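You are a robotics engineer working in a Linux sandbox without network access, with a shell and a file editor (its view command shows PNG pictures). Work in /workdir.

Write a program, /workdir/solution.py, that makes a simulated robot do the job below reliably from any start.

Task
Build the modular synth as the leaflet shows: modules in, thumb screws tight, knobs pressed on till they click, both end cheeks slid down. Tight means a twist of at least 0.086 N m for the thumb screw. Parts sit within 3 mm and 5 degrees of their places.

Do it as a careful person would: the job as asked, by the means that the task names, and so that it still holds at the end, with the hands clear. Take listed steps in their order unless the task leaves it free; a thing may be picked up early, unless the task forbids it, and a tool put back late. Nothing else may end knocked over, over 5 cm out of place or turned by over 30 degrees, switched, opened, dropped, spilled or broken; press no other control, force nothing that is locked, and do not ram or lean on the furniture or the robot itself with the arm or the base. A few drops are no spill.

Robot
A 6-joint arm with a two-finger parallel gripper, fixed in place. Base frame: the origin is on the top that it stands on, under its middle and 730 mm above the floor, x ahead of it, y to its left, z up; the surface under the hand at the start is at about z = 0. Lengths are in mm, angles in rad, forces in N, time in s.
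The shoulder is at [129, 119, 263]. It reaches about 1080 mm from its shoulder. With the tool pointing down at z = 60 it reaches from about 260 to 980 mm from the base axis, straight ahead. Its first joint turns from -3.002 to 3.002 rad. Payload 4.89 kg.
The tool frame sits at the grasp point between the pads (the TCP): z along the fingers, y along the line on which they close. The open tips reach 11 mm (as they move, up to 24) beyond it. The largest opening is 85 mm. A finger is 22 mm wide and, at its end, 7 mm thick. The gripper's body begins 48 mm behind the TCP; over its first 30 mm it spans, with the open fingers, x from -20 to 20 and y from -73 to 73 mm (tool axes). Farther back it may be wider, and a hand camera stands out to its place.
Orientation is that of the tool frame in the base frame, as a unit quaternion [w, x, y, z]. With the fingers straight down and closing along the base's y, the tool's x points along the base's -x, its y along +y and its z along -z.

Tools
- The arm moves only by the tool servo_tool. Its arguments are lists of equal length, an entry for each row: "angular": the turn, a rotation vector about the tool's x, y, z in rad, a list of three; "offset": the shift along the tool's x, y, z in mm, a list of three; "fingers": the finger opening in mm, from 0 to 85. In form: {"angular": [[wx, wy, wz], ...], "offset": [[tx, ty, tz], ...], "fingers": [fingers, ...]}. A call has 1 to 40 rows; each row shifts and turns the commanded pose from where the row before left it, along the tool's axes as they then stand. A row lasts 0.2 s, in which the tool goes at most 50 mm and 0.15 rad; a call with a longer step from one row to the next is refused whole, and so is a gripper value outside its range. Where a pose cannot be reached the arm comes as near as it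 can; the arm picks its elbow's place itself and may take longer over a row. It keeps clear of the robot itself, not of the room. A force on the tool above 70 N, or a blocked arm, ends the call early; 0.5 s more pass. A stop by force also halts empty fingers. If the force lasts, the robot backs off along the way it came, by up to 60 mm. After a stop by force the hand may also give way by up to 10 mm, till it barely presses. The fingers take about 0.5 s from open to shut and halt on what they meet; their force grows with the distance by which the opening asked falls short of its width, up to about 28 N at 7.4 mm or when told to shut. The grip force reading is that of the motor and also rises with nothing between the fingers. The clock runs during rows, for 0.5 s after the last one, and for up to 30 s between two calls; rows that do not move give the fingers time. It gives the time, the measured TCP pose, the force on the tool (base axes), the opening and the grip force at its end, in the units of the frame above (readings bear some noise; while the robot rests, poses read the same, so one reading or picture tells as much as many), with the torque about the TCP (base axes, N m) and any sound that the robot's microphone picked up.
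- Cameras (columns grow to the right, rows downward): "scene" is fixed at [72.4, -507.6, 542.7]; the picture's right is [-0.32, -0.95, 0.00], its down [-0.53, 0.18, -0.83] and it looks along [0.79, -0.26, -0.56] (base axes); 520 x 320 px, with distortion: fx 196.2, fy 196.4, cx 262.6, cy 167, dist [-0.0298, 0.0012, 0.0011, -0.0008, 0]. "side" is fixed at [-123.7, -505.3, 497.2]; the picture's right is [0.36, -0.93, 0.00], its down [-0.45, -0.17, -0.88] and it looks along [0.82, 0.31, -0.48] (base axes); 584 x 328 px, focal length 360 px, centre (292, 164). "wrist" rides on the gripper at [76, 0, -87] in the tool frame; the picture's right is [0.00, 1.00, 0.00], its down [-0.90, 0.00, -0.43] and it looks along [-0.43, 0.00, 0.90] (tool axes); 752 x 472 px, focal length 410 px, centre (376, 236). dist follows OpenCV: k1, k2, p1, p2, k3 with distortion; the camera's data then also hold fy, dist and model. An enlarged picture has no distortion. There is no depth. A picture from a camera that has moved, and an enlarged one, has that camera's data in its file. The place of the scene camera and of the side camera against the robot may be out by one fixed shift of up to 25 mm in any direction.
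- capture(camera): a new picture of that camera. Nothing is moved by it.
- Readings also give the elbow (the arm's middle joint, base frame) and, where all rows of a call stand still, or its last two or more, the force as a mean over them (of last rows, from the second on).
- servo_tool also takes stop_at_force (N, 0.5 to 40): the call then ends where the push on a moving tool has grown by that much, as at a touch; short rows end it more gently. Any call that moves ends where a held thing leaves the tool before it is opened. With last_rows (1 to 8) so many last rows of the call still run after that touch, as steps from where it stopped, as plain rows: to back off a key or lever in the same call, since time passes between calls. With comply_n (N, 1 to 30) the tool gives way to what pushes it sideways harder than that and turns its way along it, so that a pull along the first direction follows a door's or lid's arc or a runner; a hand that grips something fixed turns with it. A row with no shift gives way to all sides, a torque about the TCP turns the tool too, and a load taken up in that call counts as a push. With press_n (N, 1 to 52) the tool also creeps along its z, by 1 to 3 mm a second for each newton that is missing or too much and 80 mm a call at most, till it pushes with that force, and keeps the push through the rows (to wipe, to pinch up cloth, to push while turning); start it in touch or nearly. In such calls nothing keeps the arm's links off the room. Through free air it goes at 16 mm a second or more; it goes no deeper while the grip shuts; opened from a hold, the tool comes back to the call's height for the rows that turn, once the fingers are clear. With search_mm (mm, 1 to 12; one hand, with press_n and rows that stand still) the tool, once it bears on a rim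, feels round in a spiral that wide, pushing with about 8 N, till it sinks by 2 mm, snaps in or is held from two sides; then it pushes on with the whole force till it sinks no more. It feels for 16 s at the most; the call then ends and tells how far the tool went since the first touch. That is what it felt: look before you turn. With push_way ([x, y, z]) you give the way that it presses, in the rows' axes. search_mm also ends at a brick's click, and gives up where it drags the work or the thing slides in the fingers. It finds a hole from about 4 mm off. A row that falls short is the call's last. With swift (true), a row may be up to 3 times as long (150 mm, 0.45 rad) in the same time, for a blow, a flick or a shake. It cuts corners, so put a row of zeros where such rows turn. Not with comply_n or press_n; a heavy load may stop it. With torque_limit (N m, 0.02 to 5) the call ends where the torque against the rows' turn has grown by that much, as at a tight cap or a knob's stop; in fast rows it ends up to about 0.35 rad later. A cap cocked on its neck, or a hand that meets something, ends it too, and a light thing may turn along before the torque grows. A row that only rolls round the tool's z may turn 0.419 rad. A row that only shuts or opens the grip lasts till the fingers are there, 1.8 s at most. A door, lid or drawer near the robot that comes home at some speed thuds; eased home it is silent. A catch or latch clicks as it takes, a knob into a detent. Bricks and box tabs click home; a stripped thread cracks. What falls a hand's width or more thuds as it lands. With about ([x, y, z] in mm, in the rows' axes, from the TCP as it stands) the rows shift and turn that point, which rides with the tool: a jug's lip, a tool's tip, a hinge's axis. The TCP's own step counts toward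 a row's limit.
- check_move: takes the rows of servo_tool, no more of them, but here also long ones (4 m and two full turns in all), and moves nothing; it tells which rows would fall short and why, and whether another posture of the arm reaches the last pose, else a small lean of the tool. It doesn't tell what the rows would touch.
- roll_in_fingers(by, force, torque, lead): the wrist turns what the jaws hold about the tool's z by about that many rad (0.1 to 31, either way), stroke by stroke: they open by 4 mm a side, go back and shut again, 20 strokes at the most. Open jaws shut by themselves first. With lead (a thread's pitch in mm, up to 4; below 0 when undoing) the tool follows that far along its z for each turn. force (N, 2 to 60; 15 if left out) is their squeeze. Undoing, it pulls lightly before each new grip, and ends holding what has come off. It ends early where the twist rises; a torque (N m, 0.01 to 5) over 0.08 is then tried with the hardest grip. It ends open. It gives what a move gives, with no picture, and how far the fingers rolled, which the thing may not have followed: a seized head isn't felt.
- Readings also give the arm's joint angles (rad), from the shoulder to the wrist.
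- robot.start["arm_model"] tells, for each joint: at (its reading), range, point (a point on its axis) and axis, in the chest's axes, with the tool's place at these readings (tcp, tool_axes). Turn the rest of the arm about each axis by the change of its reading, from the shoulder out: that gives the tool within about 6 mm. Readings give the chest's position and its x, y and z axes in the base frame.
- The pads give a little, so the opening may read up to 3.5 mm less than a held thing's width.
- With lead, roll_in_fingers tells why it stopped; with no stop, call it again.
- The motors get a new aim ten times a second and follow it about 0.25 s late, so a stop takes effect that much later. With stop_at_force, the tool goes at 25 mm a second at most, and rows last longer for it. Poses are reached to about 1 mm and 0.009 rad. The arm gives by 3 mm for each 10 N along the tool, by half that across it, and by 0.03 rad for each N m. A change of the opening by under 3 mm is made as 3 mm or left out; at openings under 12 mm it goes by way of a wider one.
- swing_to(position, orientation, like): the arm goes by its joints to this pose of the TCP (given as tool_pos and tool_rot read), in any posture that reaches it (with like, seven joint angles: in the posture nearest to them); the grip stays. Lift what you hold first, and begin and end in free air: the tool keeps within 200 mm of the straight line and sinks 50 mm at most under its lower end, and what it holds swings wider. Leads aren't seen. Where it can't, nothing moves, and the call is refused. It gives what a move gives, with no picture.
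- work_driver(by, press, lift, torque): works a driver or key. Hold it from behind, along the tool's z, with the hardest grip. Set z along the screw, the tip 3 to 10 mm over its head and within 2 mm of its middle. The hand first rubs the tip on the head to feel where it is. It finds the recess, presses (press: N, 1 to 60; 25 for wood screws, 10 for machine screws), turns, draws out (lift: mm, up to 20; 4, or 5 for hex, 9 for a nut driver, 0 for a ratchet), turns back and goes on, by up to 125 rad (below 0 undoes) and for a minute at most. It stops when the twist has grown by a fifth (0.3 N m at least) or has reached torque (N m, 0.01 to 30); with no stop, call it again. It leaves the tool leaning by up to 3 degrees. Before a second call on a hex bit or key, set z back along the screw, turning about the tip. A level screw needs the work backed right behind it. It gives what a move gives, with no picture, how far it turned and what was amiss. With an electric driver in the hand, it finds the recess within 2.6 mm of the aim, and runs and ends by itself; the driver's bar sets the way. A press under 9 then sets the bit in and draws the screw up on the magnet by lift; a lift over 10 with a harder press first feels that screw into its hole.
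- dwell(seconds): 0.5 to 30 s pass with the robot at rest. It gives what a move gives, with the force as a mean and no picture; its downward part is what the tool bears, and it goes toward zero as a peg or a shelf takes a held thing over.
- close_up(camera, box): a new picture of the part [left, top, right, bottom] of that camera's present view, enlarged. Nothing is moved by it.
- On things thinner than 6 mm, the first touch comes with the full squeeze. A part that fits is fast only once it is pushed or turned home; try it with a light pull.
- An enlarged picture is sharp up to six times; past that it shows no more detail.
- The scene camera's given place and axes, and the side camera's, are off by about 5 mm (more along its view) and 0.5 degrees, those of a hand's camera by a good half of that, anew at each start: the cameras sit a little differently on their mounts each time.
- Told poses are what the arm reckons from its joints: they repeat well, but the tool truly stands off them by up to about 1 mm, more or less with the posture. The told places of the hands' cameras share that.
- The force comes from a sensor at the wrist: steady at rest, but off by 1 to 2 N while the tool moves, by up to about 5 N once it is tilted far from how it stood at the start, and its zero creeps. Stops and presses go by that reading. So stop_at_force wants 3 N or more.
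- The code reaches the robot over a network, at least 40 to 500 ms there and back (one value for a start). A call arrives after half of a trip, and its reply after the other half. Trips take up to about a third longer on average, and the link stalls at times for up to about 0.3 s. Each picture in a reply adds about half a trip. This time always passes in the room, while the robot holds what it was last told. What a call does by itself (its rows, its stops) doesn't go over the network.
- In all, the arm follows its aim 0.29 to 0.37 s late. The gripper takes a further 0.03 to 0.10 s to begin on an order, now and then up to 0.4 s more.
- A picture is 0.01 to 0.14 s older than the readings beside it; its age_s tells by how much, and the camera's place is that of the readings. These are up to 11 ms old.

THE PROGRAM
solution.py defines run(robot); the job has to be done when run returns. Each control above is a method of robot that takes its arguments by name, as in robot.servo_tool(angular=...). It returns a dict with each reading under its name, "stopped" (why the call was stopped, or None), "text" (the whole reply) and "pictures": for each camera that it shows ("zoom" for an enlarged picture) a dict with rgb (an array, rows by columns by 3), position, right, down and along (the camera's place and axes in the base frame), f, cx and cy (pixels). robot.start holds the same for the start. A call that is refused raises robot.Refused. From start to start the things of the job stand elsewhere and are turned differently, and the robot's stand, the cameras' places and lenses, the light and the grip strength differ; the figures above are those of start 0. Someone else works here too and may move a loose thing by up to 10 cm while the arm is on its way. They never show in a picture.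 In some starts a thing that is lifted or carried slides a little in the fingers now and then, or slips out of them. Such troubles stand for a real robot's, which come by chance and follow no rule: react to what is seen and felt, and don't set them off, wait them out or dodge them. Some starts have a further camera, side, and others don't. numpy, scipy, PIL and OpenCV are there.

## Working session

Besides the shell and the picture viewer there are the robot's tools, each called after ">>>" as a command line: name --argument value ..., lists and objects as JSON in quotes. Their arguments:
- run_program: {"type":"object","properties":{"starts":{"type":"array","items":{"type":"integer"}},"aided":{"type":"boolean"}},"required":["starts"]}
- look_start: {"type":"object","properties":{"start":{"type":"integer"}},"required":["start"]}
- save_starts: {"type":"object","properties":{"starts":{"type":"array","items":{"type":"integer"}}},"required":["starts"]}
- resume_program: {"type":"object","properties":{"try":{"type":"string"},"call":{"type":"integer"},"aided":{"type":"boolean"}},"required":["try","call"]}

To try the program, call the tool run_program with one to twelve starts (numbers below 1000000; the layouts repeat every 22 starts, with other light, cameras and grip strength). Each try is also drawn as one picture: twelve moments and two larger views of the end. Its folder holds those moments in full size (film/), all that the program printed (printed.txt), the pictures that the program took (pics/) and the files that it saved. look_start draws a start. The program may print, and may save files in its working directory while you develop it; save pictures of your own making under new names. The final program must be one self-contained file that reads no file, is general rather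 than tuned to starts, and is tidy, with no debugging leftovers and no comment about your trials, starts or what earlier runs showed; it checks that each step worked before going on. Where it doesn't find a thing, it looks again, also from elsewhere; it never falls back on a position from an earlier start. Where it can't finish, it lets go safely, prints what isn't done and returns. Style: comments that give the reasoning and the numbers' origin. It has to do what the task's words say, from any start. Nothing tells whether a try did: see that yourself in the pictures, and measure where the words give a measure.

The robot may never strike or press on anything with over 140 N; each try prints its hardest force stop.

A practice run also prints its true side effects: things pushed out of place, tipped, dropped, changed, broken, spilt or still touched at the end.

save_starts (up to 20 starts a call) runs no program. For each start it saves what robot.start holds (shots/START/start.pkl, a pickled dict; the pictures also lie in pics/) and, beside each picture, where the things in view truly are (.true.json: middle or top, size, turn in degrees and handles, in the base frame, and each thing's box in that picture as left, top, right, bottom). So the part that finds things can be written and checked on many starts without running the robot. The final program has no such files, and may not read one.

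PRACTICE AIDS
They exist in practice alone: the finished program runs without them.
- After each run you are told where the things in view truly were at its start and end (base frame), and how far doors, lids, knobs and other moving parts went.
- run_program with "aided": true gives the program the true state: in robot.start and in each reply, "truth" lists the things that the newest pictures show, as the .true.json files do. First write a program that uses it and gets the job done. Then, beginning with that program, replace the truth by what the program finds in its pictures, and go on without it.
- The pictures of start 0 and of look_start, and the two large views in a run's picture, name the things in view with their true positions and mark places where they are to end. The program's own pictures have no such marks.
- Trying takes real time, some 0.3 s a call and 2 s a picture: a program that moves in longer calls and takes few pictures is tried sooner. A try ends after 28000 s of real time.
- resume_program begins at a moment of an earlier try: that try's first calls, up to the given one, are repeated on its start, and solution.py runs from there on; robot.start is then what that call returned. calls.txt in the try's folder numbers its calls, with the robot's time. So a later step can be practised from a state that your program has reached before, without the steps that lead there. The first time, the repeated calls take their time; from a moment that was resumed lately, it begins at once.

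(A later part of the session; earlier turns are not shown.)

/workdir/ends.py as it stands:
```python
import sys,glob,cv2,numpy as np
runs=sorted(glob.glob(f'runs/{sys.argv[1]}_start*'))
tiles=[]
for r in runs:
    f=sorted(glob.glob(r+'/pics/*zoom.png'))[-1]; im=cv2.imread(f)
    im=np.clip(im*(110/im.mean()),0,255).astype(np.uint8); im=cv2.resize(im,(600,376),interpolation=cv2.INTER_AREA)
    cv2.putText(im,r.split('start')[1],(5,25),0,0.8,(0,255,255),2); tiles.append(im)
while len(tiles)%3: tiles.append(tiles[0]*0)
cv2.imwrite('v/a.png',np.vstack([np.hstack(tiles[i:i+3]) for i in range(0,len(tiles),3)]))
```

>>> run_program --starts '[400,401,402,403,404,405,406,407,408,409,410,411]'

```text
start 400: the program ran to its end; ended at 1832 s after 524 calls; force stops 0; side effects: none; picture: runs/039_start400/film.png
truly, at the start (base frame, mm): synth skiff middle [640.0, -249.0, 30.0], turned 179.0 degrees; oscillator module middle [441.0, -241.0, 24.0], turned 179.0 degrees; filter module middle [920.0, -62.0, 24.0], turned -141.0 degrees; envelope module middle [325.0, -208.0, 24.0], turned -179.0 degrees; amplifier module middle [844.0, -212.0, 24.0], turned -176.0 degrees; wooden end cheek middle [798.0, -371.0, 28.0], turned -102.0 degrees; wooden end cheek middle [388.0, -413.0, 28.0], turned -91.0 degrees; thumb screw middle [837.0, -308.0, 8.0], turned -102.0 degrees; thumb screw middle [547.0, -89.0, 8.0], turned -30.0 degrees; thumb screw middle [306.0, -109.0, 8.0], turned -59.0 degrees; red knob middle [591.0, -124.0, 9.0], turned -157.0 degrees; red knob middle [436.0, -367.0, 9.0], turned 139.0 degrees; yellow knob middle [924.0, -459.0, 9.0], turned 97.0 degrees; yellow knob middle [478.0, -365.0, 9.0], turned 34.0 degrees; blue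 knob middle [1014.0, -339.0, 9.0], turned -94.0 degrees; blue knob middle [485.0, -134.0, 9.0], turned -132.0 degrees
truly, at the end (base frame, mm): synth skiff middle [639.0, -250.0, 30.0], turned 178.0 degrees; oscillator module middle [717.0, -253.0, 50.0], turned 178.0 degrees; filter module middle [666.0, -250.0, 50.0], turned 178.0 degrees; envelope module middle [614.0, -249.0, 50.0], turned 178.0 degrees; amplifier module middle [563.0, -247.0, 50.0], turned 178.0 degrees; wooden end cheek middle [524.0, -246.0, 35.0], turned 178.0 degrees; wooden end cheek middle [755.0, -254.0, 35.0], turned -2.0 degrees; thumb screw middle [611.0, -308.0, 56.0], turned -136.0 degrees; thumb screw middle [560.0, -306.0, 56.0], turned -68.0 degrees; thumb screw middle [662.0, -310.0, 56.0], turned -90.0 degrees; thumb screw middle [714.0, -312.0, 56.0], turned -113.0 degrees; red knob middle [716.0, -278.0, 66.0], turned 153.0 degrees; red knob middle [718.0, -228.0, 66.0], turned 163.0 degrees; yellow knob middle [665.0, -275.0, 66.0], turned 33.0 degrees; yellow knob middle [666.0, -225.0, 66.0], turned -61.0 degrees; blue knob middle [613.0, -274.0, 66.0], turned 173.0 degrees
The synth is built.

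start 401: the program ran to its end; ended at 1882 s after 560 calls; force stops 0; side effects: none; picture: runs/039_start401/film.png
truly, at the start (base frame, mm): synth skiff middle [636.0, -117.0, 30.0], turned 28.0 degrees; oscillator module middle [419.0, -180.0, 24.0], turned 170.0 degrees; filter module middle [970.0, -105.0, 24.0], turned -6.0 degrees; envelope module middle [327.0, -189.0, 24.0], turned -176.0 degrees; amplifier module middle [843.0, -193.0, 24.0], turned -178.0 degrees; wooden end cheek middle [891.0, -368.0, 28.0], turned 56.0 degrees; wooden end cheek middle [345.0, -393.0, 28.0], turned -87.0 degrees; thumb screw middle [783.0, -400.0, 8.0], turned 17.0 degrees; thumb screw middle [459.0, -332.0, 8.0], turned -49.0 degrees; thumb screw middle [503.0, -293.0, 8.0], turned 134.0 degrees; red knob middle [777.0, -302.0, 9.0], turned 24.0 degrees; red knob middle [222.0, -366.0, 9.0], turned 178.0 degrees; yellow knob middle [839.0, -289.0, 9.0], turned 123.0 degrees; yellow knob middle [258.0, -316.0, 9.0], turned 9.0 degrees; blue knob middle [886.0, -95.0, 9.0], turned -133.0 degrees; blue knob middle [347.0, -283.0, 9.0], turned -97.0 degrees
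truly, at the end (base frame, mm): synth skiff middle [635.0, -114.0, 30.0], turned 28.0 degrees; oscillator module middle [567.0, -151.0, 50.0], turned 28.0 degrees; filter module middle [612.0, -126.0, 50.0], turned 28.0 degrees; envelope module middle [657.0, -101.0, 50.0], turned 28.0 degrees; amplifier module middle [703.0, -78.0, 50.0], turned 28.0 degrees; wooden end cheek middle [737.0, -59.0, 35.0], turned 28.0 degrees; wooden end cheek middle [533.0, -168.0, 35.0], turned -152.0 degrees; thumb screw middle [539.0, -98.0, 56.0], turned 21.0 degrees; thumb screw middle [675.0, -25.0, 56.0], turned 37.0 degrees; thumb screw middle [629.0, -50.0, 56.0], turned 90.0 degrees; thumb screw middle [584.0, -74.0, 56.0], turned 116.0 degrees; red knob middle [555.0, -128.0, 66.0], turned -2.0 degrees; red knob middle [579.0, -173.0, 66.0], turned -34.0 degrees; yellow knob middle [601.0, -104.0, 66.0], turned 106.0 degrees; yellow knob middle [624.0, -148.0, 66.0], turned -36.0 degrees; blue knob middle [645.0, -79.0, 66.0], turned -179.0 degrees
thumb screw of the amplifier: the screw left the fingers
thumb screw of the amplifier: the fingers closed to 0 mm on the screw, not 16
The synth is built.

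start 402: the program ran to its end; ended at 2175 s after 586 calls; force stops 0; side effects: none; picture: runs/039_start402/film.png
truly, at the start (base frame, mm): synth skiff middle [540.0, -285.0, 30.0], turned -179.0 degrees; oscillator module middle [361.0, -251.0, 24.0], turned 169.0 degrees; filter module middle [933.0, -334.0, 24.0], turned 8.0 degrees; envelope module middle [260.0, -276.0, 24.0], turned 164.0 degrees; amplifier module middle [769.0, -280.0, 24.0], turned 100.0 degrees; wooden end cheek middle [802.0, -448.0, 28.0], turned -90.0 degrees; wooden end cheek middle [335.0, -438.0, 28.0], turned -90.0 degrees; thumb screw middle [804.0, -366.0, 8.0], turned -128.0 degrees; thumb screw middle [760.0, -410.0, 8.0], turned -98.0 degrees; thumb screw middle [357.0, -500.0, 8.0], turned -92.0 degrees; thumb screw middle [423.0, -548.0, 8.0], turned -102.0 degrees; red knob middle [790.0, -209.0, 9.0], turned -52.0 degrees; red knob middle [179.0, -438.0, 9.0], turned 140.0 degrees; yellow knob middle [787.0, -49.0, 9.0], turned -72.0 degrees; yellow knob middle [546.0, -139.0, 9.0], turned 124.0 degrees; blue knob middle [861.0, -368.0, 9.0], turned 133.0 degrees
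truly, at the end (base frame, mm): synth skiff middle [540.0, -284.0, 30.0], turned -180.0 degrees; oscillator module middle [617.0, -284.0, 50.0], turned -180.0 degrees; filter module middle [566.0, -284.0, 50.0], turned -180.0 degrees; envelope module middle [514.0, -284.0, 50.0], turned -180.0 degrees; amplifier module middle [463.0, -285.0, 50.0], turned -180.0 degrees; wooden end cheek middle [425.0, -285.0, 35.0], turned -180.0 degrees; wooden end cheek middle [656.0, -283.0, 35.0], turned 1.0 degrees; thumb screw middle [617.0, -343.0, 56.0], turned 169.0 degrees; thumb screw middle [463.0, -344.0, 56.0], turned -178.0 degrees; thumb screw middle [566.0, -343.0, 56.0], turned -119.0 degrees; thumb screw middle [514.0, -344.0, 56.0], turned -99.0 degrees; red knob middle [618.0, -309.0, 66.0], turned -114.0 degrees; red knob middle [617.0, -259.0, 66.0], turned 34.0 degrees; yellow knob middle [566.0, -259.0, 66.0], turned -149.0 degrees; yellow knob middle [566.0, -309.0, 66.0], turned 64.0 degrees; blue knob middle [514.0, -309.0, 66.0], turned 73.0 degrees
oscillator module: the oscillator left the fingers
oscillator module: the fingers closed to 0 mm on the oscillator, not 12
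The synth is built.

start 403: the program ran to its end; ended at 2008 s after 728 calls; force stops 0; side effects: none; picture: runs/039_start403/film.png
truly, at the start (base frame, mm): synth skiff middle [675.0, -262.0, 30.0], turned -180.0 degrees; oscillator module middle [455.0, -195.0, 24.0], turned 163.0 degrees; filter module middle [958.0, -147.0, 24.0], turned -172.0 degrees; envelope module middle [365.0, -27.0, 24.0], turned -154.0 degrees; amplifier module middle [791.0, -80.0, 24.0], turned 171.0 degrees; wooden end cheek middle [927.0, -370.0, 28.0], turned -82.0 degrees; wooden end cheek middle [464.0, -374.0, 28.0], turned 121.0 degrees; thumb screw middle [922.0, -451.0, 8.0], turned 147.0 degrees; thumb screw middle [354.0, -250.0, 8.0], turned 12.0 degrees; thumb screw middle [578.0, -89.0, 8.0], turned -153.0 degrees; red knob middle [1010.0, -443.0, 9.0], turned 152.0 degrees; red knob middle [338.0, -186.0, 9.0], turned 102.0 degrees; yellow knob middle [428.0, -301.0, 9.0], turned -104.0 degrees; blue knob middle [870.0, -164.0, 9.0], turned 128.0 degrees; blue knob middle [279.0, -373.0, 9.0], turned -102.0 degrees; white knob middle [326.0, -296.0, 9.0], turned 97.0 degrees
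truly, at the end (base frame, mm): synth skiff middle [674.0, -263.0, 30.0], turned 179.0 degrees; oscillator module middle [751.0, -264.0, 50.0], turned 179.0 degrees; filter module middle [700.0, -264.0, 50.0], turned 179.0 degrees; envelope module middle [649.0, -263.0, 50.0], turned 179.0 degrees; amplifier module middle [597.0, -262.0, 50.0], turned 179.0 degrees; wooden end cheek middle [790.0, -264.0, 35.0], turned -1.0 degrees; wooden end cheek middle [559.0, -262.0, 35.0], turned 179.0 degrees; thumb screw middle [648.0, -321.0, 56.0], turned 138.0 degrees; thumb screw middle [751.0, -323.0, 56.0], turned 125.0 degrees; thumb screw middle [597.0, -321.0, 56.0], turned 84.0 degrees; thumb screw middle [699.0, -322.0, 56.0], turned 119.0 degrees; red knob middle [752.0, -239.0, 66.0], turned -62.0 degrees; red knob middle [751.0, -289.0, 66.0], turned 41.0 degrees; yellow knob middle [699.0, -289.0, 66.0], turned 179.0 degrees; yellow knob middle [700.0, -239.0, 66.0], turned -135.0 degrees; blue knob middle [648.0, -288.0, 66.0], turned 53.0 degrees
thumb screw of the filter: the thumb screw of the filter does not go in
left cheek: the cheek left the fingers
The synth is built.

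start 404: the program ran to its end; ended at 1830 s after 532 calls; force stops 0; side effects: none; picture: runs/039_start404/film.png
truly, at the start (base frame, mm): synth skiff middle [610.0, -283.0, 30.0], turned 180.0 degrees; oscillator module middle [416.0, -171.0, 24.0], turned 1.0 degrees; filter module middle [961.0, -211.0, 24.0], turned -3.0 degrees; envelope module middle [313.0, -246.0, 24.0], turned -161.0 degrees; amplifier module middle [580.0, -116.0, 24.0], turned 91.0 degrees; wooden end cheek middle [818.0, -445.0, 28.0], turned -89.0 degrees; wooden end cheek middle [354.0, -401.0, 28.0], turned -117.0 degrees; thumb screw middle [808.0, -331.0, 8.0], turned 19.0 degrees; thumb screw middle [831.0, -134.0, 8.0], turned 0.0 degrees; thumb screw middle [493.0, -174.0, 8.0], turned 90.0 degrees; thumb screw middle [441.0, -334.0, 8.0], turned 86.0 degrees; red knob middle [1002.0, -441.0, 9.0], turned 89.0 degrees; red knob middle [404.0, -305.0, 9.0], turned 108.0 degrees; yellow knob middle [770.0, -397.0, 9.0], turned -165.0 degrees; yellow knob middle [251.0, -462.0, 9.0], turned 170.0 degrees; blue knob middle [904.0, -305.0, 9.0], turned -44.0 degrees
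truly, at the end (base frame, mm): synth skiff middle [608.0, -283.0, 30.0], turned 179.0 degrees; oscillator module middle [685.0, -284.0, 50.0], turned 179.0 degrees; filter module middle [634.0, -284.0, 50.0], turned 179.0 degrees; envelope module middle [582.0, -283.0, 50.0], turned 179.0 degrees; amplifier module middle [531.0, -283.0, 50.0], turned 179.0 degrees; wooden end cheek middle [493.0, -281.0, 35.0], turned 179.0 degrees; wooden end cheek middle [723.0, -285.0, 35.0], turned -1.0 degrees; thumb screw middle [633.0, -342.0, 56.0], turned -123.0 degrees; thumb screw middle [531.0, -341.0, 56.0], turned -147.0 degrees; thumb screw middle [685.0, -343.0, 56.0], turned -111.0 degrees; thumb screw middle [582.0, -342.0, 56.0], turned -118.0 degrees; red knob middle [685.0, -309.0, 66.0], turned 27.0 degrees; red knob middle [686.0, -259.0, 66.0], turned 78.0 degrees; yellow knob middle [634.0, -259.0, 66.0], turned 164.0 degrees; yellow knob middle [634.0, -309.0, 66.0], turned 97.0 degrees; blue knob middle [582.0, -308.0, 66.0], turned -105.0 degrees
The synth is built.

start 405: the program ran to its end; ended at 2148 s after 604 calls; force stops 0; side effects: none; picture: runs/039_start405/film.png
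truly, at the start (base frame, mm): synth skiff middle [586.0, -146.0, 30.0], turned -102.0 degrees; oscillator module middle [354.0, -139.0, 24.0], turned -154.0 degrees; filter module middle [852.0, -159.0, 24.0], turned -7.0 degrees; envelope module middle [238.0, -182.0, 24.0], turned 2.0 degrees; amplifier module middle [776.0, -215.0, 24.0], turned -180.0 degrees; wooden end cheek middle [830.0, -324.0, 28.0], turned -82.0 degrees; wooden end cheek middle [359.0, -356.0, 28.0], turned -95.0 degrees; thumb screw middle [705.0, -255.0, 8.0], turned 94.0 degrees; thumb screw middle [565.0, -311.0, 8.0], turned 42.0 degrees; thumb screw middle [535.0, -368.0, 20.0], turned 0.0 degrees; thumb screw middle [315.0, -239.0, 8.0], turned -107.0 degrees; red knob middle [926.0, -390.0, 9.0], turned 167.0 degrees; red knob middle [296.0, -292.0, 9.0], turned -61.0 degrees; yellow knob middle [886.0, -385.0, 9.0], turned -126.0 degrees; yellow knob middle [242.0, -448.0, 9.0], turned -127.0 degrees; blue knob middle [930.0, -240.0, 9.0], turned -42.0 degrees
truly, at the end (base frame, mm): synth skiff middle [587.0, -146.0, 30.0], turned -101.0 degrees; oscillator module middle [603.0, -70.0, 50.0], turned -102.0 degrees; filter module middle [592.0, -121.0, 50.0], turned -101.0 degrees; envelope module middle [582.0, -171.0, 50.0], turned -102.0 degrees; amplifier module middle [572.0, -222.0, 50.0], turned -101.0 degrees; wooden end cheek middle [610.0, -33.0, 35.0], turned 79.0 degrees; wooden end cheek middle [564.0, -259.0, 35.0], turned -102.0 degrees; thumb screw middle [640.0, -183.0, 56.0], turned -27.0 degrees; thumb screw middle [629.0, -233.0, 56.0], turned -23.0 degrees; thumb screw middle [660.0, -82.0, 56.0], turned 1.0 degrees; thumb screw middle [650.0,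 -132.0, 56.0], turned 91.0 degrees; red knob middle [578.0, -65.0, 66.0], turned -174.0 degrees; red knob middle [627.0, -75.0, 66.0], turned -18.0 degrees; yellow knob middle [617.0, -126.0, 66.0], turned -110.0 degrees; yellow knob middle [568.0, -116.0, 66.0], turned 30.0 degrees; blue knob middle [607.0, -176.0, 66.0], turned -23.0 degrees
envelope module: the fingers closed to 0 mm on the envelope, not 12
rear red knob: the red knob left the fingers
rear yellow knob: the yellow knob left the fingers
The synth is built.

start 406: the program ran to its end; ended at 1882 s after 566 calls; force stops 0; side effects: none; picture: runs/039_start406/film.png
truly, at the start (base frame, mm): synth skiff middle [710.0, -233.0, 30.0], turned 180.0 degrees; oscillator module middle [546.0, -50.0, 24.0], turned 8.0 degrees; filter module middle [1042.0, -115.0, 24.0], turned -72.0 degrees; envelope module middle [451.0, -143.0, 24.0], turned -179.0 degrees; amplifier module middle [1040.0, -260.0, 24.0], turned -69.0 degrees; wooden end cheek middle [910.0, -244.0, 28.0], turned 19.0 degrees; wooden end cheek middle [544.0, -349.0, 28.0], turned -93.0 degrees; thumb screw middle [759.0, -119.0, 8.0], turned -93.0 degrees; thumb screw middle [754.0, -382.0, 20.0], turned 0.0 degrees; thumb screw middle [543.0, -398.0, 8.0], turned -180.0 degrees; thumb screw middle [444.0, -388.0, 8.0], turned 76.0 degrees; red knob middle [828.0, -17.0, 9.0], turned 96.0 degrees; red knob middle [457.0, -475.0, 9.0], turned -19.0 degrees; yellow knob middle [1015.0, -374.0, 9.0], turned -112.0 degrees; yellow knob middle [523.0, -162.0, 9.0], turned -26.0 degrees; blue knob middle [893.0, -9.0, 9.0], turned 52.0 degrees
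truly, at the end (base frame, mm): synth skiff middle [710.0, -233.0, 30.0], turned 180.0 degrees; oscillator module middle [788.0, -234.0, 50.0], turned 180.0 degrees; filter module middle [735.0, -233.0, 50.0], turned 180.0 degrees; envelope module middle [684.0, -232.0, 50.0], turned 180.0 degrees; amplifier module middle [633.0, -232.0, 50.0], turned 179.0 degrees; wooden end cheek middle [595.0, -232.0, 35.0], turned 180.0 degrees; wooden end cheek middle [826.0, -234.0, 35.0], turned -1.0 degrees; thumb screw middle [684.0, -292.0, 56.0], turned -103.0 degrees; thumb screw middle [786.0, -292.0, 56.0], turned -3.0 degrees; thumb screw middle [632.0, -291.0, 56.0], turned -101.0 degrees; thumb screw middle [735.0, -292.0, 56.0], turned -137.0 degrees; red knob middle [787.0, -259.0, 66.0], turned 23.0 degrees; red knob middle [788.0, -209.0, 66.0], turned -51.0 degrees; yellow knob middle [735.0, -258.0, 66.0], turned 171.0 degrees; yellow knob middle [736.0, -208.0, 66.0], turned -85.0 degrees; blue knob middle [684.0, -257.0, 66.0], turned -25.0 degrees
thumb screw of the envelope: the fingers closed to 0 mm on the screw, not 16
thumb screw of the amplifier: the thumb screw of the amplifier is not in its place
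The synth is built.

start 407: the program ran to its end; ended at 1690 s after 508 calls; force stops 0; side effects: none; picture: runs/039_start407/film.png
truly, at the start (base frame, mm): synth skiff middle [619.0, -252.0, 30.0], turned 178.0 degrees; oscillator module middle [401.0, -143.0, 24.0], turned -10.0 degrees; filter module middle [914.0, -229.0, 24.0], turned 3.0 degrees; envelope module middle [307.0, -204.0, 24.0], turned -179.0 degrees; amplifier module middle [828.0, -242.0, 24.0], turned 2.0 degrees; wooden end cheek middle [869.0, -378.0, 28.0], turned -136.0 degrees; wooden end cheek middle [333.0, -411.0, 28.0], turned 0.0 degrees; thumb screw middle [1008.0, -326.0, 8.0], turned 54.0 degrees; thumb screw middle [767.0, -409.0, 8.0], turned -2.0 degrees; thumb screw middle [391.0, -310.0, 8.0], turned 80.0 degrees; thumb screw middle [504.0, -57.0, 8.0], turned -177.0 degrees; red knob middle [805.0, -124.0, 9.0], turned 175.0 degrees; red knob middle [231.0, -400.0, 9.0], turned 123.0 degrees; yellow knob middle [655.0, -134.0, 9.0], turned 77.0 degrees; yellow knob middle [398.0, -375.0, 9.0], turned 14.0 degrees; blue knob middle [920.0, -475.0, 9.0], turned 144.0 degrees
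truly, at the end (base frame, mm): synth skiff middle [619.0, -254.0, 30.0], turned 177.0 degrees; oscillator module middle [696.0, -258.0, 50.0], turned 177.0 degrees; filter module middle [645.0, -255.0, 50.0], turned 177.0 degrees; envelope module middle [594.0, -253.0, 50.0], turned 177.0 degrees; amplifier module middle [542.0, -250.0, 50.0], turned 177.0 degrees; wooden end cheek middle [504.0, -249.0, 35.0], turned 177.0 degrees; wooden end cheek middle [734.0, -259.0, 35.0], turned -3.0 degrees; thumb screw middle [590.0, -311.0, 56.0], turned -83.0 degrees; thumb screw middle [539.0, -309.0, 56.0], turned 72.0 degrees; thumb screw middle [693.0, -316.0, 56.0], turned -110.0 degrees; thumb screw middle [642.0, -314.0, 56.0], turned -114.0 degrees; red knob middle [695.0, -283.0, 66.0], turned 98.0 degrees; red knob middle [697.0, -233.0, 66.0], turned 61.0 degrees; yellow knob middle [646.0, -230.0, 66.0], turned 45.0 degrees; yellow knob middle [643.0, -280.0, 66.0], turned -50.0 degrees; blue knob middle [592.0, -278.0, 66.0], turned 112.0 degrees
thumb screw of the amplifier: no screw was found that the hand can get at
The synth is built.

start 408: the program ran to its end; ended at 1717 s after 511 calls; force stops 0; side effects: none; picture: runs/039_start408/film.png
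truly, at the start (base frame, mm): synth skiff middle [569.0, -246.0, 30.0], turned -177.0 degrees; oscillator module middle [424.0, -37.0, 24.0], turned -48.0 degrees; filter module middle [903.0, -78.0, 24.0], turned 121.0 degrees; envelope module middle [253.0, -216.0, 24.0], turned 176.0 degrees; amplifier module middle [795.0, -273.0, 24.0], turned -170.0 degrees; wooden end cheek middle [875.0, -377.0, 28.0], turned -84.0 degrees; wooden end cheek middle [328.0, -349.0, 28.0], turned -53.0 degrees; thumb screw middle [784.0, -168.0, 8.0], turned -34.0 degrees; thumb screw middle [722.0, -378.0, 8.0], turned -168.0 degrees; thumb screw middle [567.0, -122.0, 8.0], turned 126.0 degrees; thumb screw middle [397.0, -268.0, 8.0], turned 92.0 degrees; red knob middle [899.0, -218.0, 9.0], turned 60.0 degrees; red knob middle [201.0, -398.0, 9.0], turned -124.0 degrees; yellow knob middle [904.0, -313.0, 9.0], turned 120.0 degrees; yellow knob middle [433.0, -373.0, 9.0], turned -1.0 degrees; blue knob middle [903.0, -453.0, 9.0], turned 61.0 degrees
truly, at the end (base frame, mm): synth skiff middle [569.0, -245.0, 30.0], turned -178.0 degrees; oscillator module middle [646.0, -242.0, 50.0], turned -178.0 degrees; filter module middle [595.0, -245.0, 50.0], turned -178.0 degrees; envelope module middle [543.0, -246.0, 50.0], turned -178.0 degrees; amplifier module middle [492.0, -248.0, 50.0], turned -178.0 degrees; wooden end cheek middle [453.0, -249.0, 35.0], turned -178.0 degrees; wooden end cheek middle [684.0, -241.0, 35.0], turned 2.0 degrees; thumb screw middle [545.0, -305.0, 56.0], turned -94.0 degrees; thumb screw middle [648.0, -302.0, 56.0], turned -104.0 degrees; thumb screw middle [596.0, -303.0, 56.0], turned -100.0 degrees; thumb screw middle [494.0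, -307.0, 56.0], turned -130.0 degrees; red knob middle [647.0, -267.0, 66.0], turned 13.0 degrees; red knob middle [645.0, -217.0, 66.0], turned 150.0 degrees; yellow knob middle [594.0, -220.0, 66.0], turned 93.0 degrees; yellow knob middle [596.0, -270.0, 66.0], turned -68.0 degrees; blue knob middle [544.0, -271.0, 66.0], turned 17.0 degrees
amplifier module: the amplifier left the fingers
The synth is built.

start 409: the program ran to its end; ended at 1676 s after 500 calls; force stops 0; side effects: none; picture: runs/039_start409/film.png
truly, at the start (base frame, mm): synth skiff middle [677.0, -169.0, 30.0], turned 89.0 degrees; oscillator module middle [472.0, -282.0, 24.0], turned -177.0 degrees; filter module middle [989.0, -110.0, 24.0], turned -30.0 degrees; envelope module middle [314.0, -391.0, 24.0], turned -7.0 degrees; amplifier module middle [821.0, -117.0, 24.0], turned 148.0 degrees; wooden end cheek middle [938.0, -420.0, 28.0], turned -30.0 degrees; wooden end cheek middle [443.0, -379.0, 28.0], turned -95.0 degrees; thumb screw middle [853.0, -376.0, 8.0], turned -144.0 degrees; thumb screw middle [701.0, -421.0, 8.0], turned -12.0 degrees; thumb screw middle [567.0, -224.0, 8.0], turned -125.0 degrees; thumb screw middle [434.0, -181.0, 8.0], turned 178.0 degrees; red knob middle [1040.0, -252.0, 9.0], turned 71.0 degrees; red knob middle [537.0, -266.0, 9.0], turned 14.0 degrees; yellow knob middle [897.0, -255.0, 9.0], turned 13.0 degrees; yellow knob middle [531.0, -139.0, 9.0], turned 125.0 degrees; blue knob middle [789.0, -307.0, 9.0], turned -42.0 degrees
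truly, at the end (base frame, mm): synth skiff middle [673.0, -169.0, 30.0], turned 89.0 degrees; oscillator module middle [672.0, -246.0, 50.0], turned 89.0 degrees; filter module middle [673.0, -195.0, 50.0], turned 89.0 degrees; envelope module middle [673.0, -143.0, 50.0], turned 89.0 degrees; amplifier module middle [674.0, -92.0, 50.0], turned 89.0 degrees; wooden end cheek middle [671.0, -284.0, 35.0], turned -91.0 degrees; wooden end cheek middle [674.0, -53.0, 35.0], turned 89.0 degrees; thumb screw middle [613.0, -245.0, 56.0], turned 154.0 degrees; thumb screw middle [615.0, -91.0, 56.0], turned 177.0 degrees; thumb screw middle [614.0, -142.0, 56.0], turned 154.0 degrees; thumb screw middle [613.0, -193.0, 56.0], turned -169.0 degrees; red knob middle [647.0, -246.0, 66.0], turned -96.0 degrees; red knob middle [697.0, -247.0, 66.0], turned 60.0 degrees; yellow knob middle [648.0, -194.0, 66.0], turned 44.0 degrees; yellow knob middle [698.0, -195.0, 66.0], turned 154.0 degrees; blue knob middle [648.0, -143.0, 66.0], turned -13.0 degrees
The synth is built.

start 410: the program ran to its end; ended at 1876 s after 552 calls; force stops 0; side effects: none; picture: runs/039_start410/film.png
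truly, at the start (base frame, mm): synth skiff middle [483.0, -209.0, 30.0], turned 93.0 degrees; oscillator module middle [356.0, -246.0, 24.0], turned -2.0 degrees; filter module middle [901.0, -282.0, 24.0], turned 84.0 degrees; envelope module middle [260.0, -285.0, 24.0], turned 177.0 degrees; amplifier module middle [684.0, -149.0, 24.0], turned -40.0 degrees; wooden end cheek middle [749.0, -431.0, 28.0], turned -107.0 degrees; wooden end cheek middle [323.0, -435.0, 28.0], turned -87.0 degrees; thumb screw middle [734.0, -297.0, 8.0], turned 14.0 degrees; thumb screw middle [855.0, -413.0, 8.0], turned 1.0 degrees; thumb screw middle [426.0, -384.0, 8.0], turned 16.0 degrees; thumb screw middle [382.0, -393.0, 8.0], turned 87.0 degrees; red knob middle [929.0, -522.0, 9.0], turned -169.0 degrees; red knob middle [243.0, -387.0, 9.0], turned -168.0 degrees; yellow knob middle [784.0, -367.0, 9.0], turned 36.0 degrees; yellow knob middle [419.0, -461.0, 9.0], turned 10.0 degrees; blue knob middle [917.0, -188.0, 9.0], turned 27.0 degrees
truly, at the end (base frame, mm): synth skiff middle [478.0, -207.0, 30.0], turned 91.0 degrees; oscillator module middle [480.0, -284.0, 50.0], turned 91.0 degrees; filter module middle [479.0, -233.0, 50.0], turned 91.0 degrees; envelope module middle [478.0, -182.0, 50.0], turned 91.0 degrees; amplifier module middle [477.0, -131.0, 50.0], turned 91.0 degrees; wooden end cheek middle [480.0, -322.0, 35.0], turned -89.0 degrees; wooden end cheek middle [475.0, -92.0, 35.0], turned 91.0 degrees; thumb screw middle [419.0, -234.0, 56.0], turned 28.0 degrees; thumb screw middle [420.0, -285.0, 56.0], turned 164.0 degrees; thumb screw middle [417.0, -131.0, 56.0], turned -53.0 degrees; thumb screw middle [418.0, -183.0, 56.0], turned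 21.0 degrees; red knob middle [455.0, -285.0, 66.0], turned 42.0 degrees; red knob middle [505.0, -284.0, 66.0], turned 61.0 degrees; yellow knob middle [454.0, -233.0, 66.0], turned 98.0 degrees; yellow knob middle [504.0, -232.0, 66.0], turned 71.0 degrees; blue knob middle [453.0, -182.0, 66.0], turned 44.0 degrees
The synth is built.

start 411: the program ran to its end; ended at 1717 s after 510 calls; force stops 0; side effects: none; picture: runs/039_start411/film.png
truly, at the start (base frame, mm): synth skiff middle [636.0, -126.0, 30.0], turned 176.0 degrees; oscillator module middle [359.0, -149.0, 24.0], turned -11.0 degrees; filter module middle [855.0, -281.0, 24.0], turned 170.0 degrees; envelope module middle [361.0, -303.0, 24.0], turned 114.0 degrees; amplifier module middle [846.0, -68.0, 24.0], turned -168.0 degrees; wooden end cheek middle [835.0, -388.0, 28.0], turned -90.0 degrees; wooden end cheek middle [368.0, -399.0, 28.0], turned -95.0 degrees; thumb screw middle [864.0, -451.0, 8.0], turned -16.0 degrees; thumb screw middle [628.0, -321.0, 8.0], turned -19.0 degrees; thumb screw middle [561.0, -252.0, 8.0], turned -82.0 degrees; thumb screw middle [338.0, -527.0, 8.0], turned -85.0 degrees; red knob middle [944.0, -371.0, 9.0], turned -118.0 degrees; red knob middle [257.0, -442.0, 9.0], turned -161.0 degrees; yellow knob middle [964.0, -314.0, 9.0], turned 4.0 degrees; yellow knob middle [467.0, -396.0, 9.0], turned -38.0 degrees; blue knob middle [922.0, -493.0, 9.0], turned -87.0 degrees
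truly, at the end (base frame, mm): synth skiff middle [634.0, -128.0, 30.0], turned 175.0 degrees; oscillator module middle [711.0, -135.0, 50.0], turned 175.0 degrees; filter module middle [659.0, -130.0, 50.0], turned 175.0 degrees; envelope module middle [608.0, -126.0, 50.0], turned 175.0 degrees; amplifier module middle [557.0, -121.0, 50.0], turned 175.0 degrees; wooden end cheek middle [749.0, -137.0, 35.0], turned -5.0 degrees; wooden end cheek middle [518.0, -118.0, 35.0], turned 175.0 degrees; thumb screw middle [552.0, -180.0, 56.0], turned -155.0 degrees; thumb screw middle [655.0, -189.0, 56.0], turned -140.0 degrees; thumb screw middle [706.0, -193.0, 56.0], turned -118.0 degrees; thumb screw middle [603.0, -184.0, 56.0], turned -107.0 degrees; red knob middle [709.0, -159.0, 66.0], turned 163.0 degrees; red knob middle [713.0, -110.0, 66.0], turned 104.0 degrees; yellow knob middle [657.0, -155.0, 66.0], turned -66.0 degrees; yellow knob middle [661.0, -105.0, 66.0], turned -119.0 degrees; blue knob middle [610.0, -101.0, 66.0], turned 44.0 degrees
rear white knob: the white knob left the fingers
The synth is built.
```

```bash
cd /workdir && cmp solution.py v/final_C.py && cmp solution.py runs/039_start400/solution.py && echo same && ./py ends.py 039 && grep -c "left the fingers" runs/039_*/printed.txt; grep -c "closed to 0" runs/039_*/printed.txt
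```

```text
same
runs/039_start400/printed.txt:0
runs/039_start401/printed.txt:1
runs/039_start402/printed.txt:1
runs/039_start403/printed.txt:1
runs/039_start404/printed.txt:0
runs/039_start405/printed.txt:2
runs/039_start406/printed.txt:0
runs/039_start407/printed.txt:0
runs/039_start408/printed.txt:1
runs/039_start409/printed.txt:0
runs/039_start410/printed.txt:0
runs/039_start411/printed.txt:1
runs/039_start400/printed.txt:0
runs/039_start401/printed.txt:1
runs/039_start402/printed.txt:1
runs/039_start403/printed.txt:0
runs/039_start404/printed.txt:0
runs/039_start405/printed.txt:1
runs/039_start406/printed.txt:1
runs/039_start407/printed.txt:0
runs/039_start408/printed.txt:0
runs/039_start409/printed.txt:0
runs/039_start410/printed.txt:0
runs/039_start411/printed.txt:0
```

View /workdir/v/a.png

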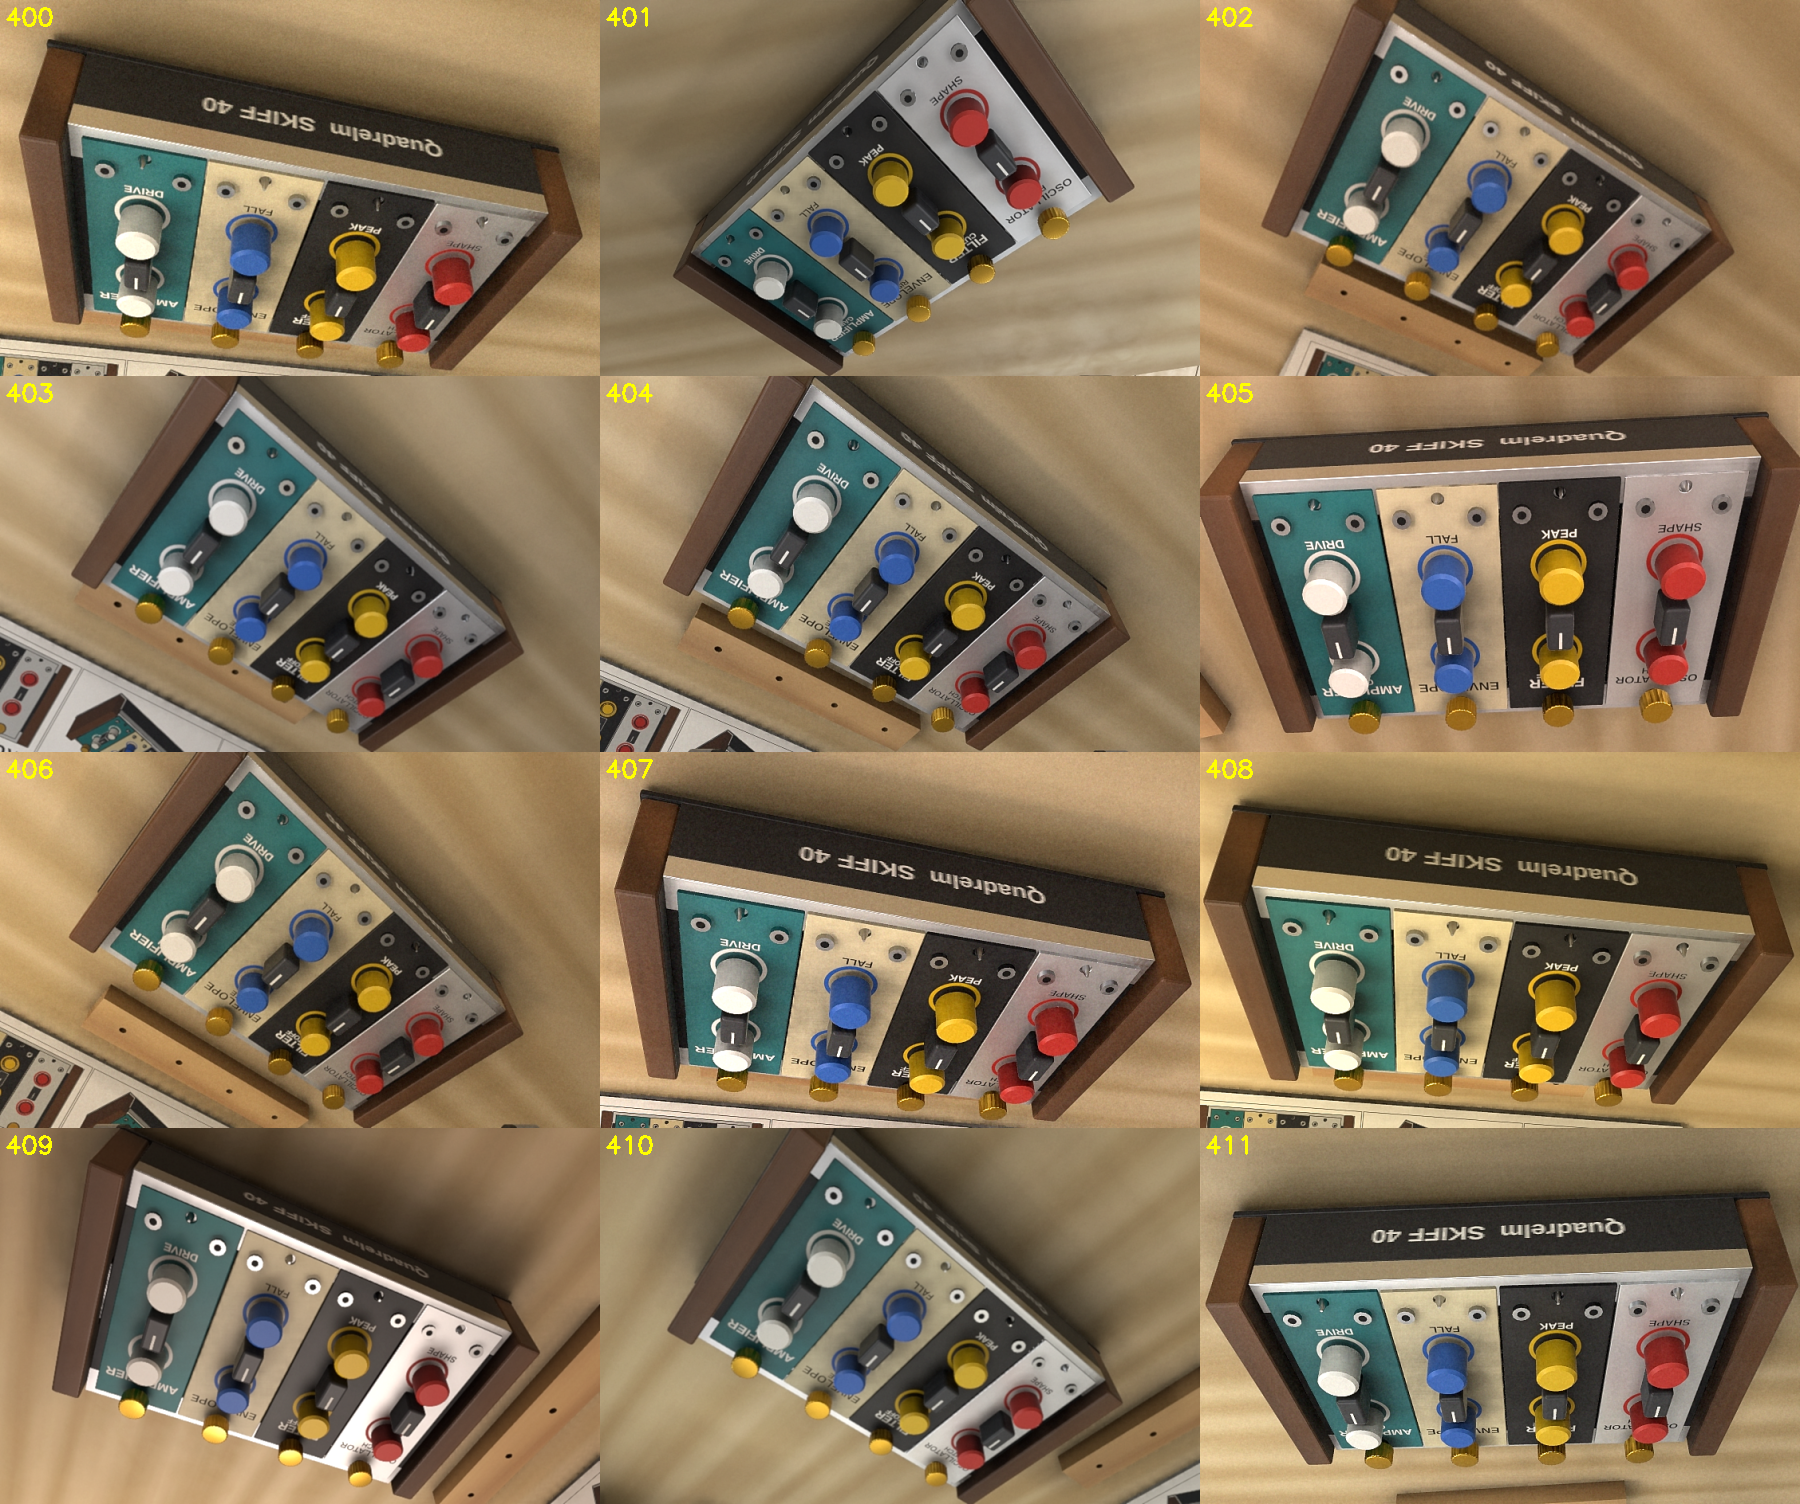

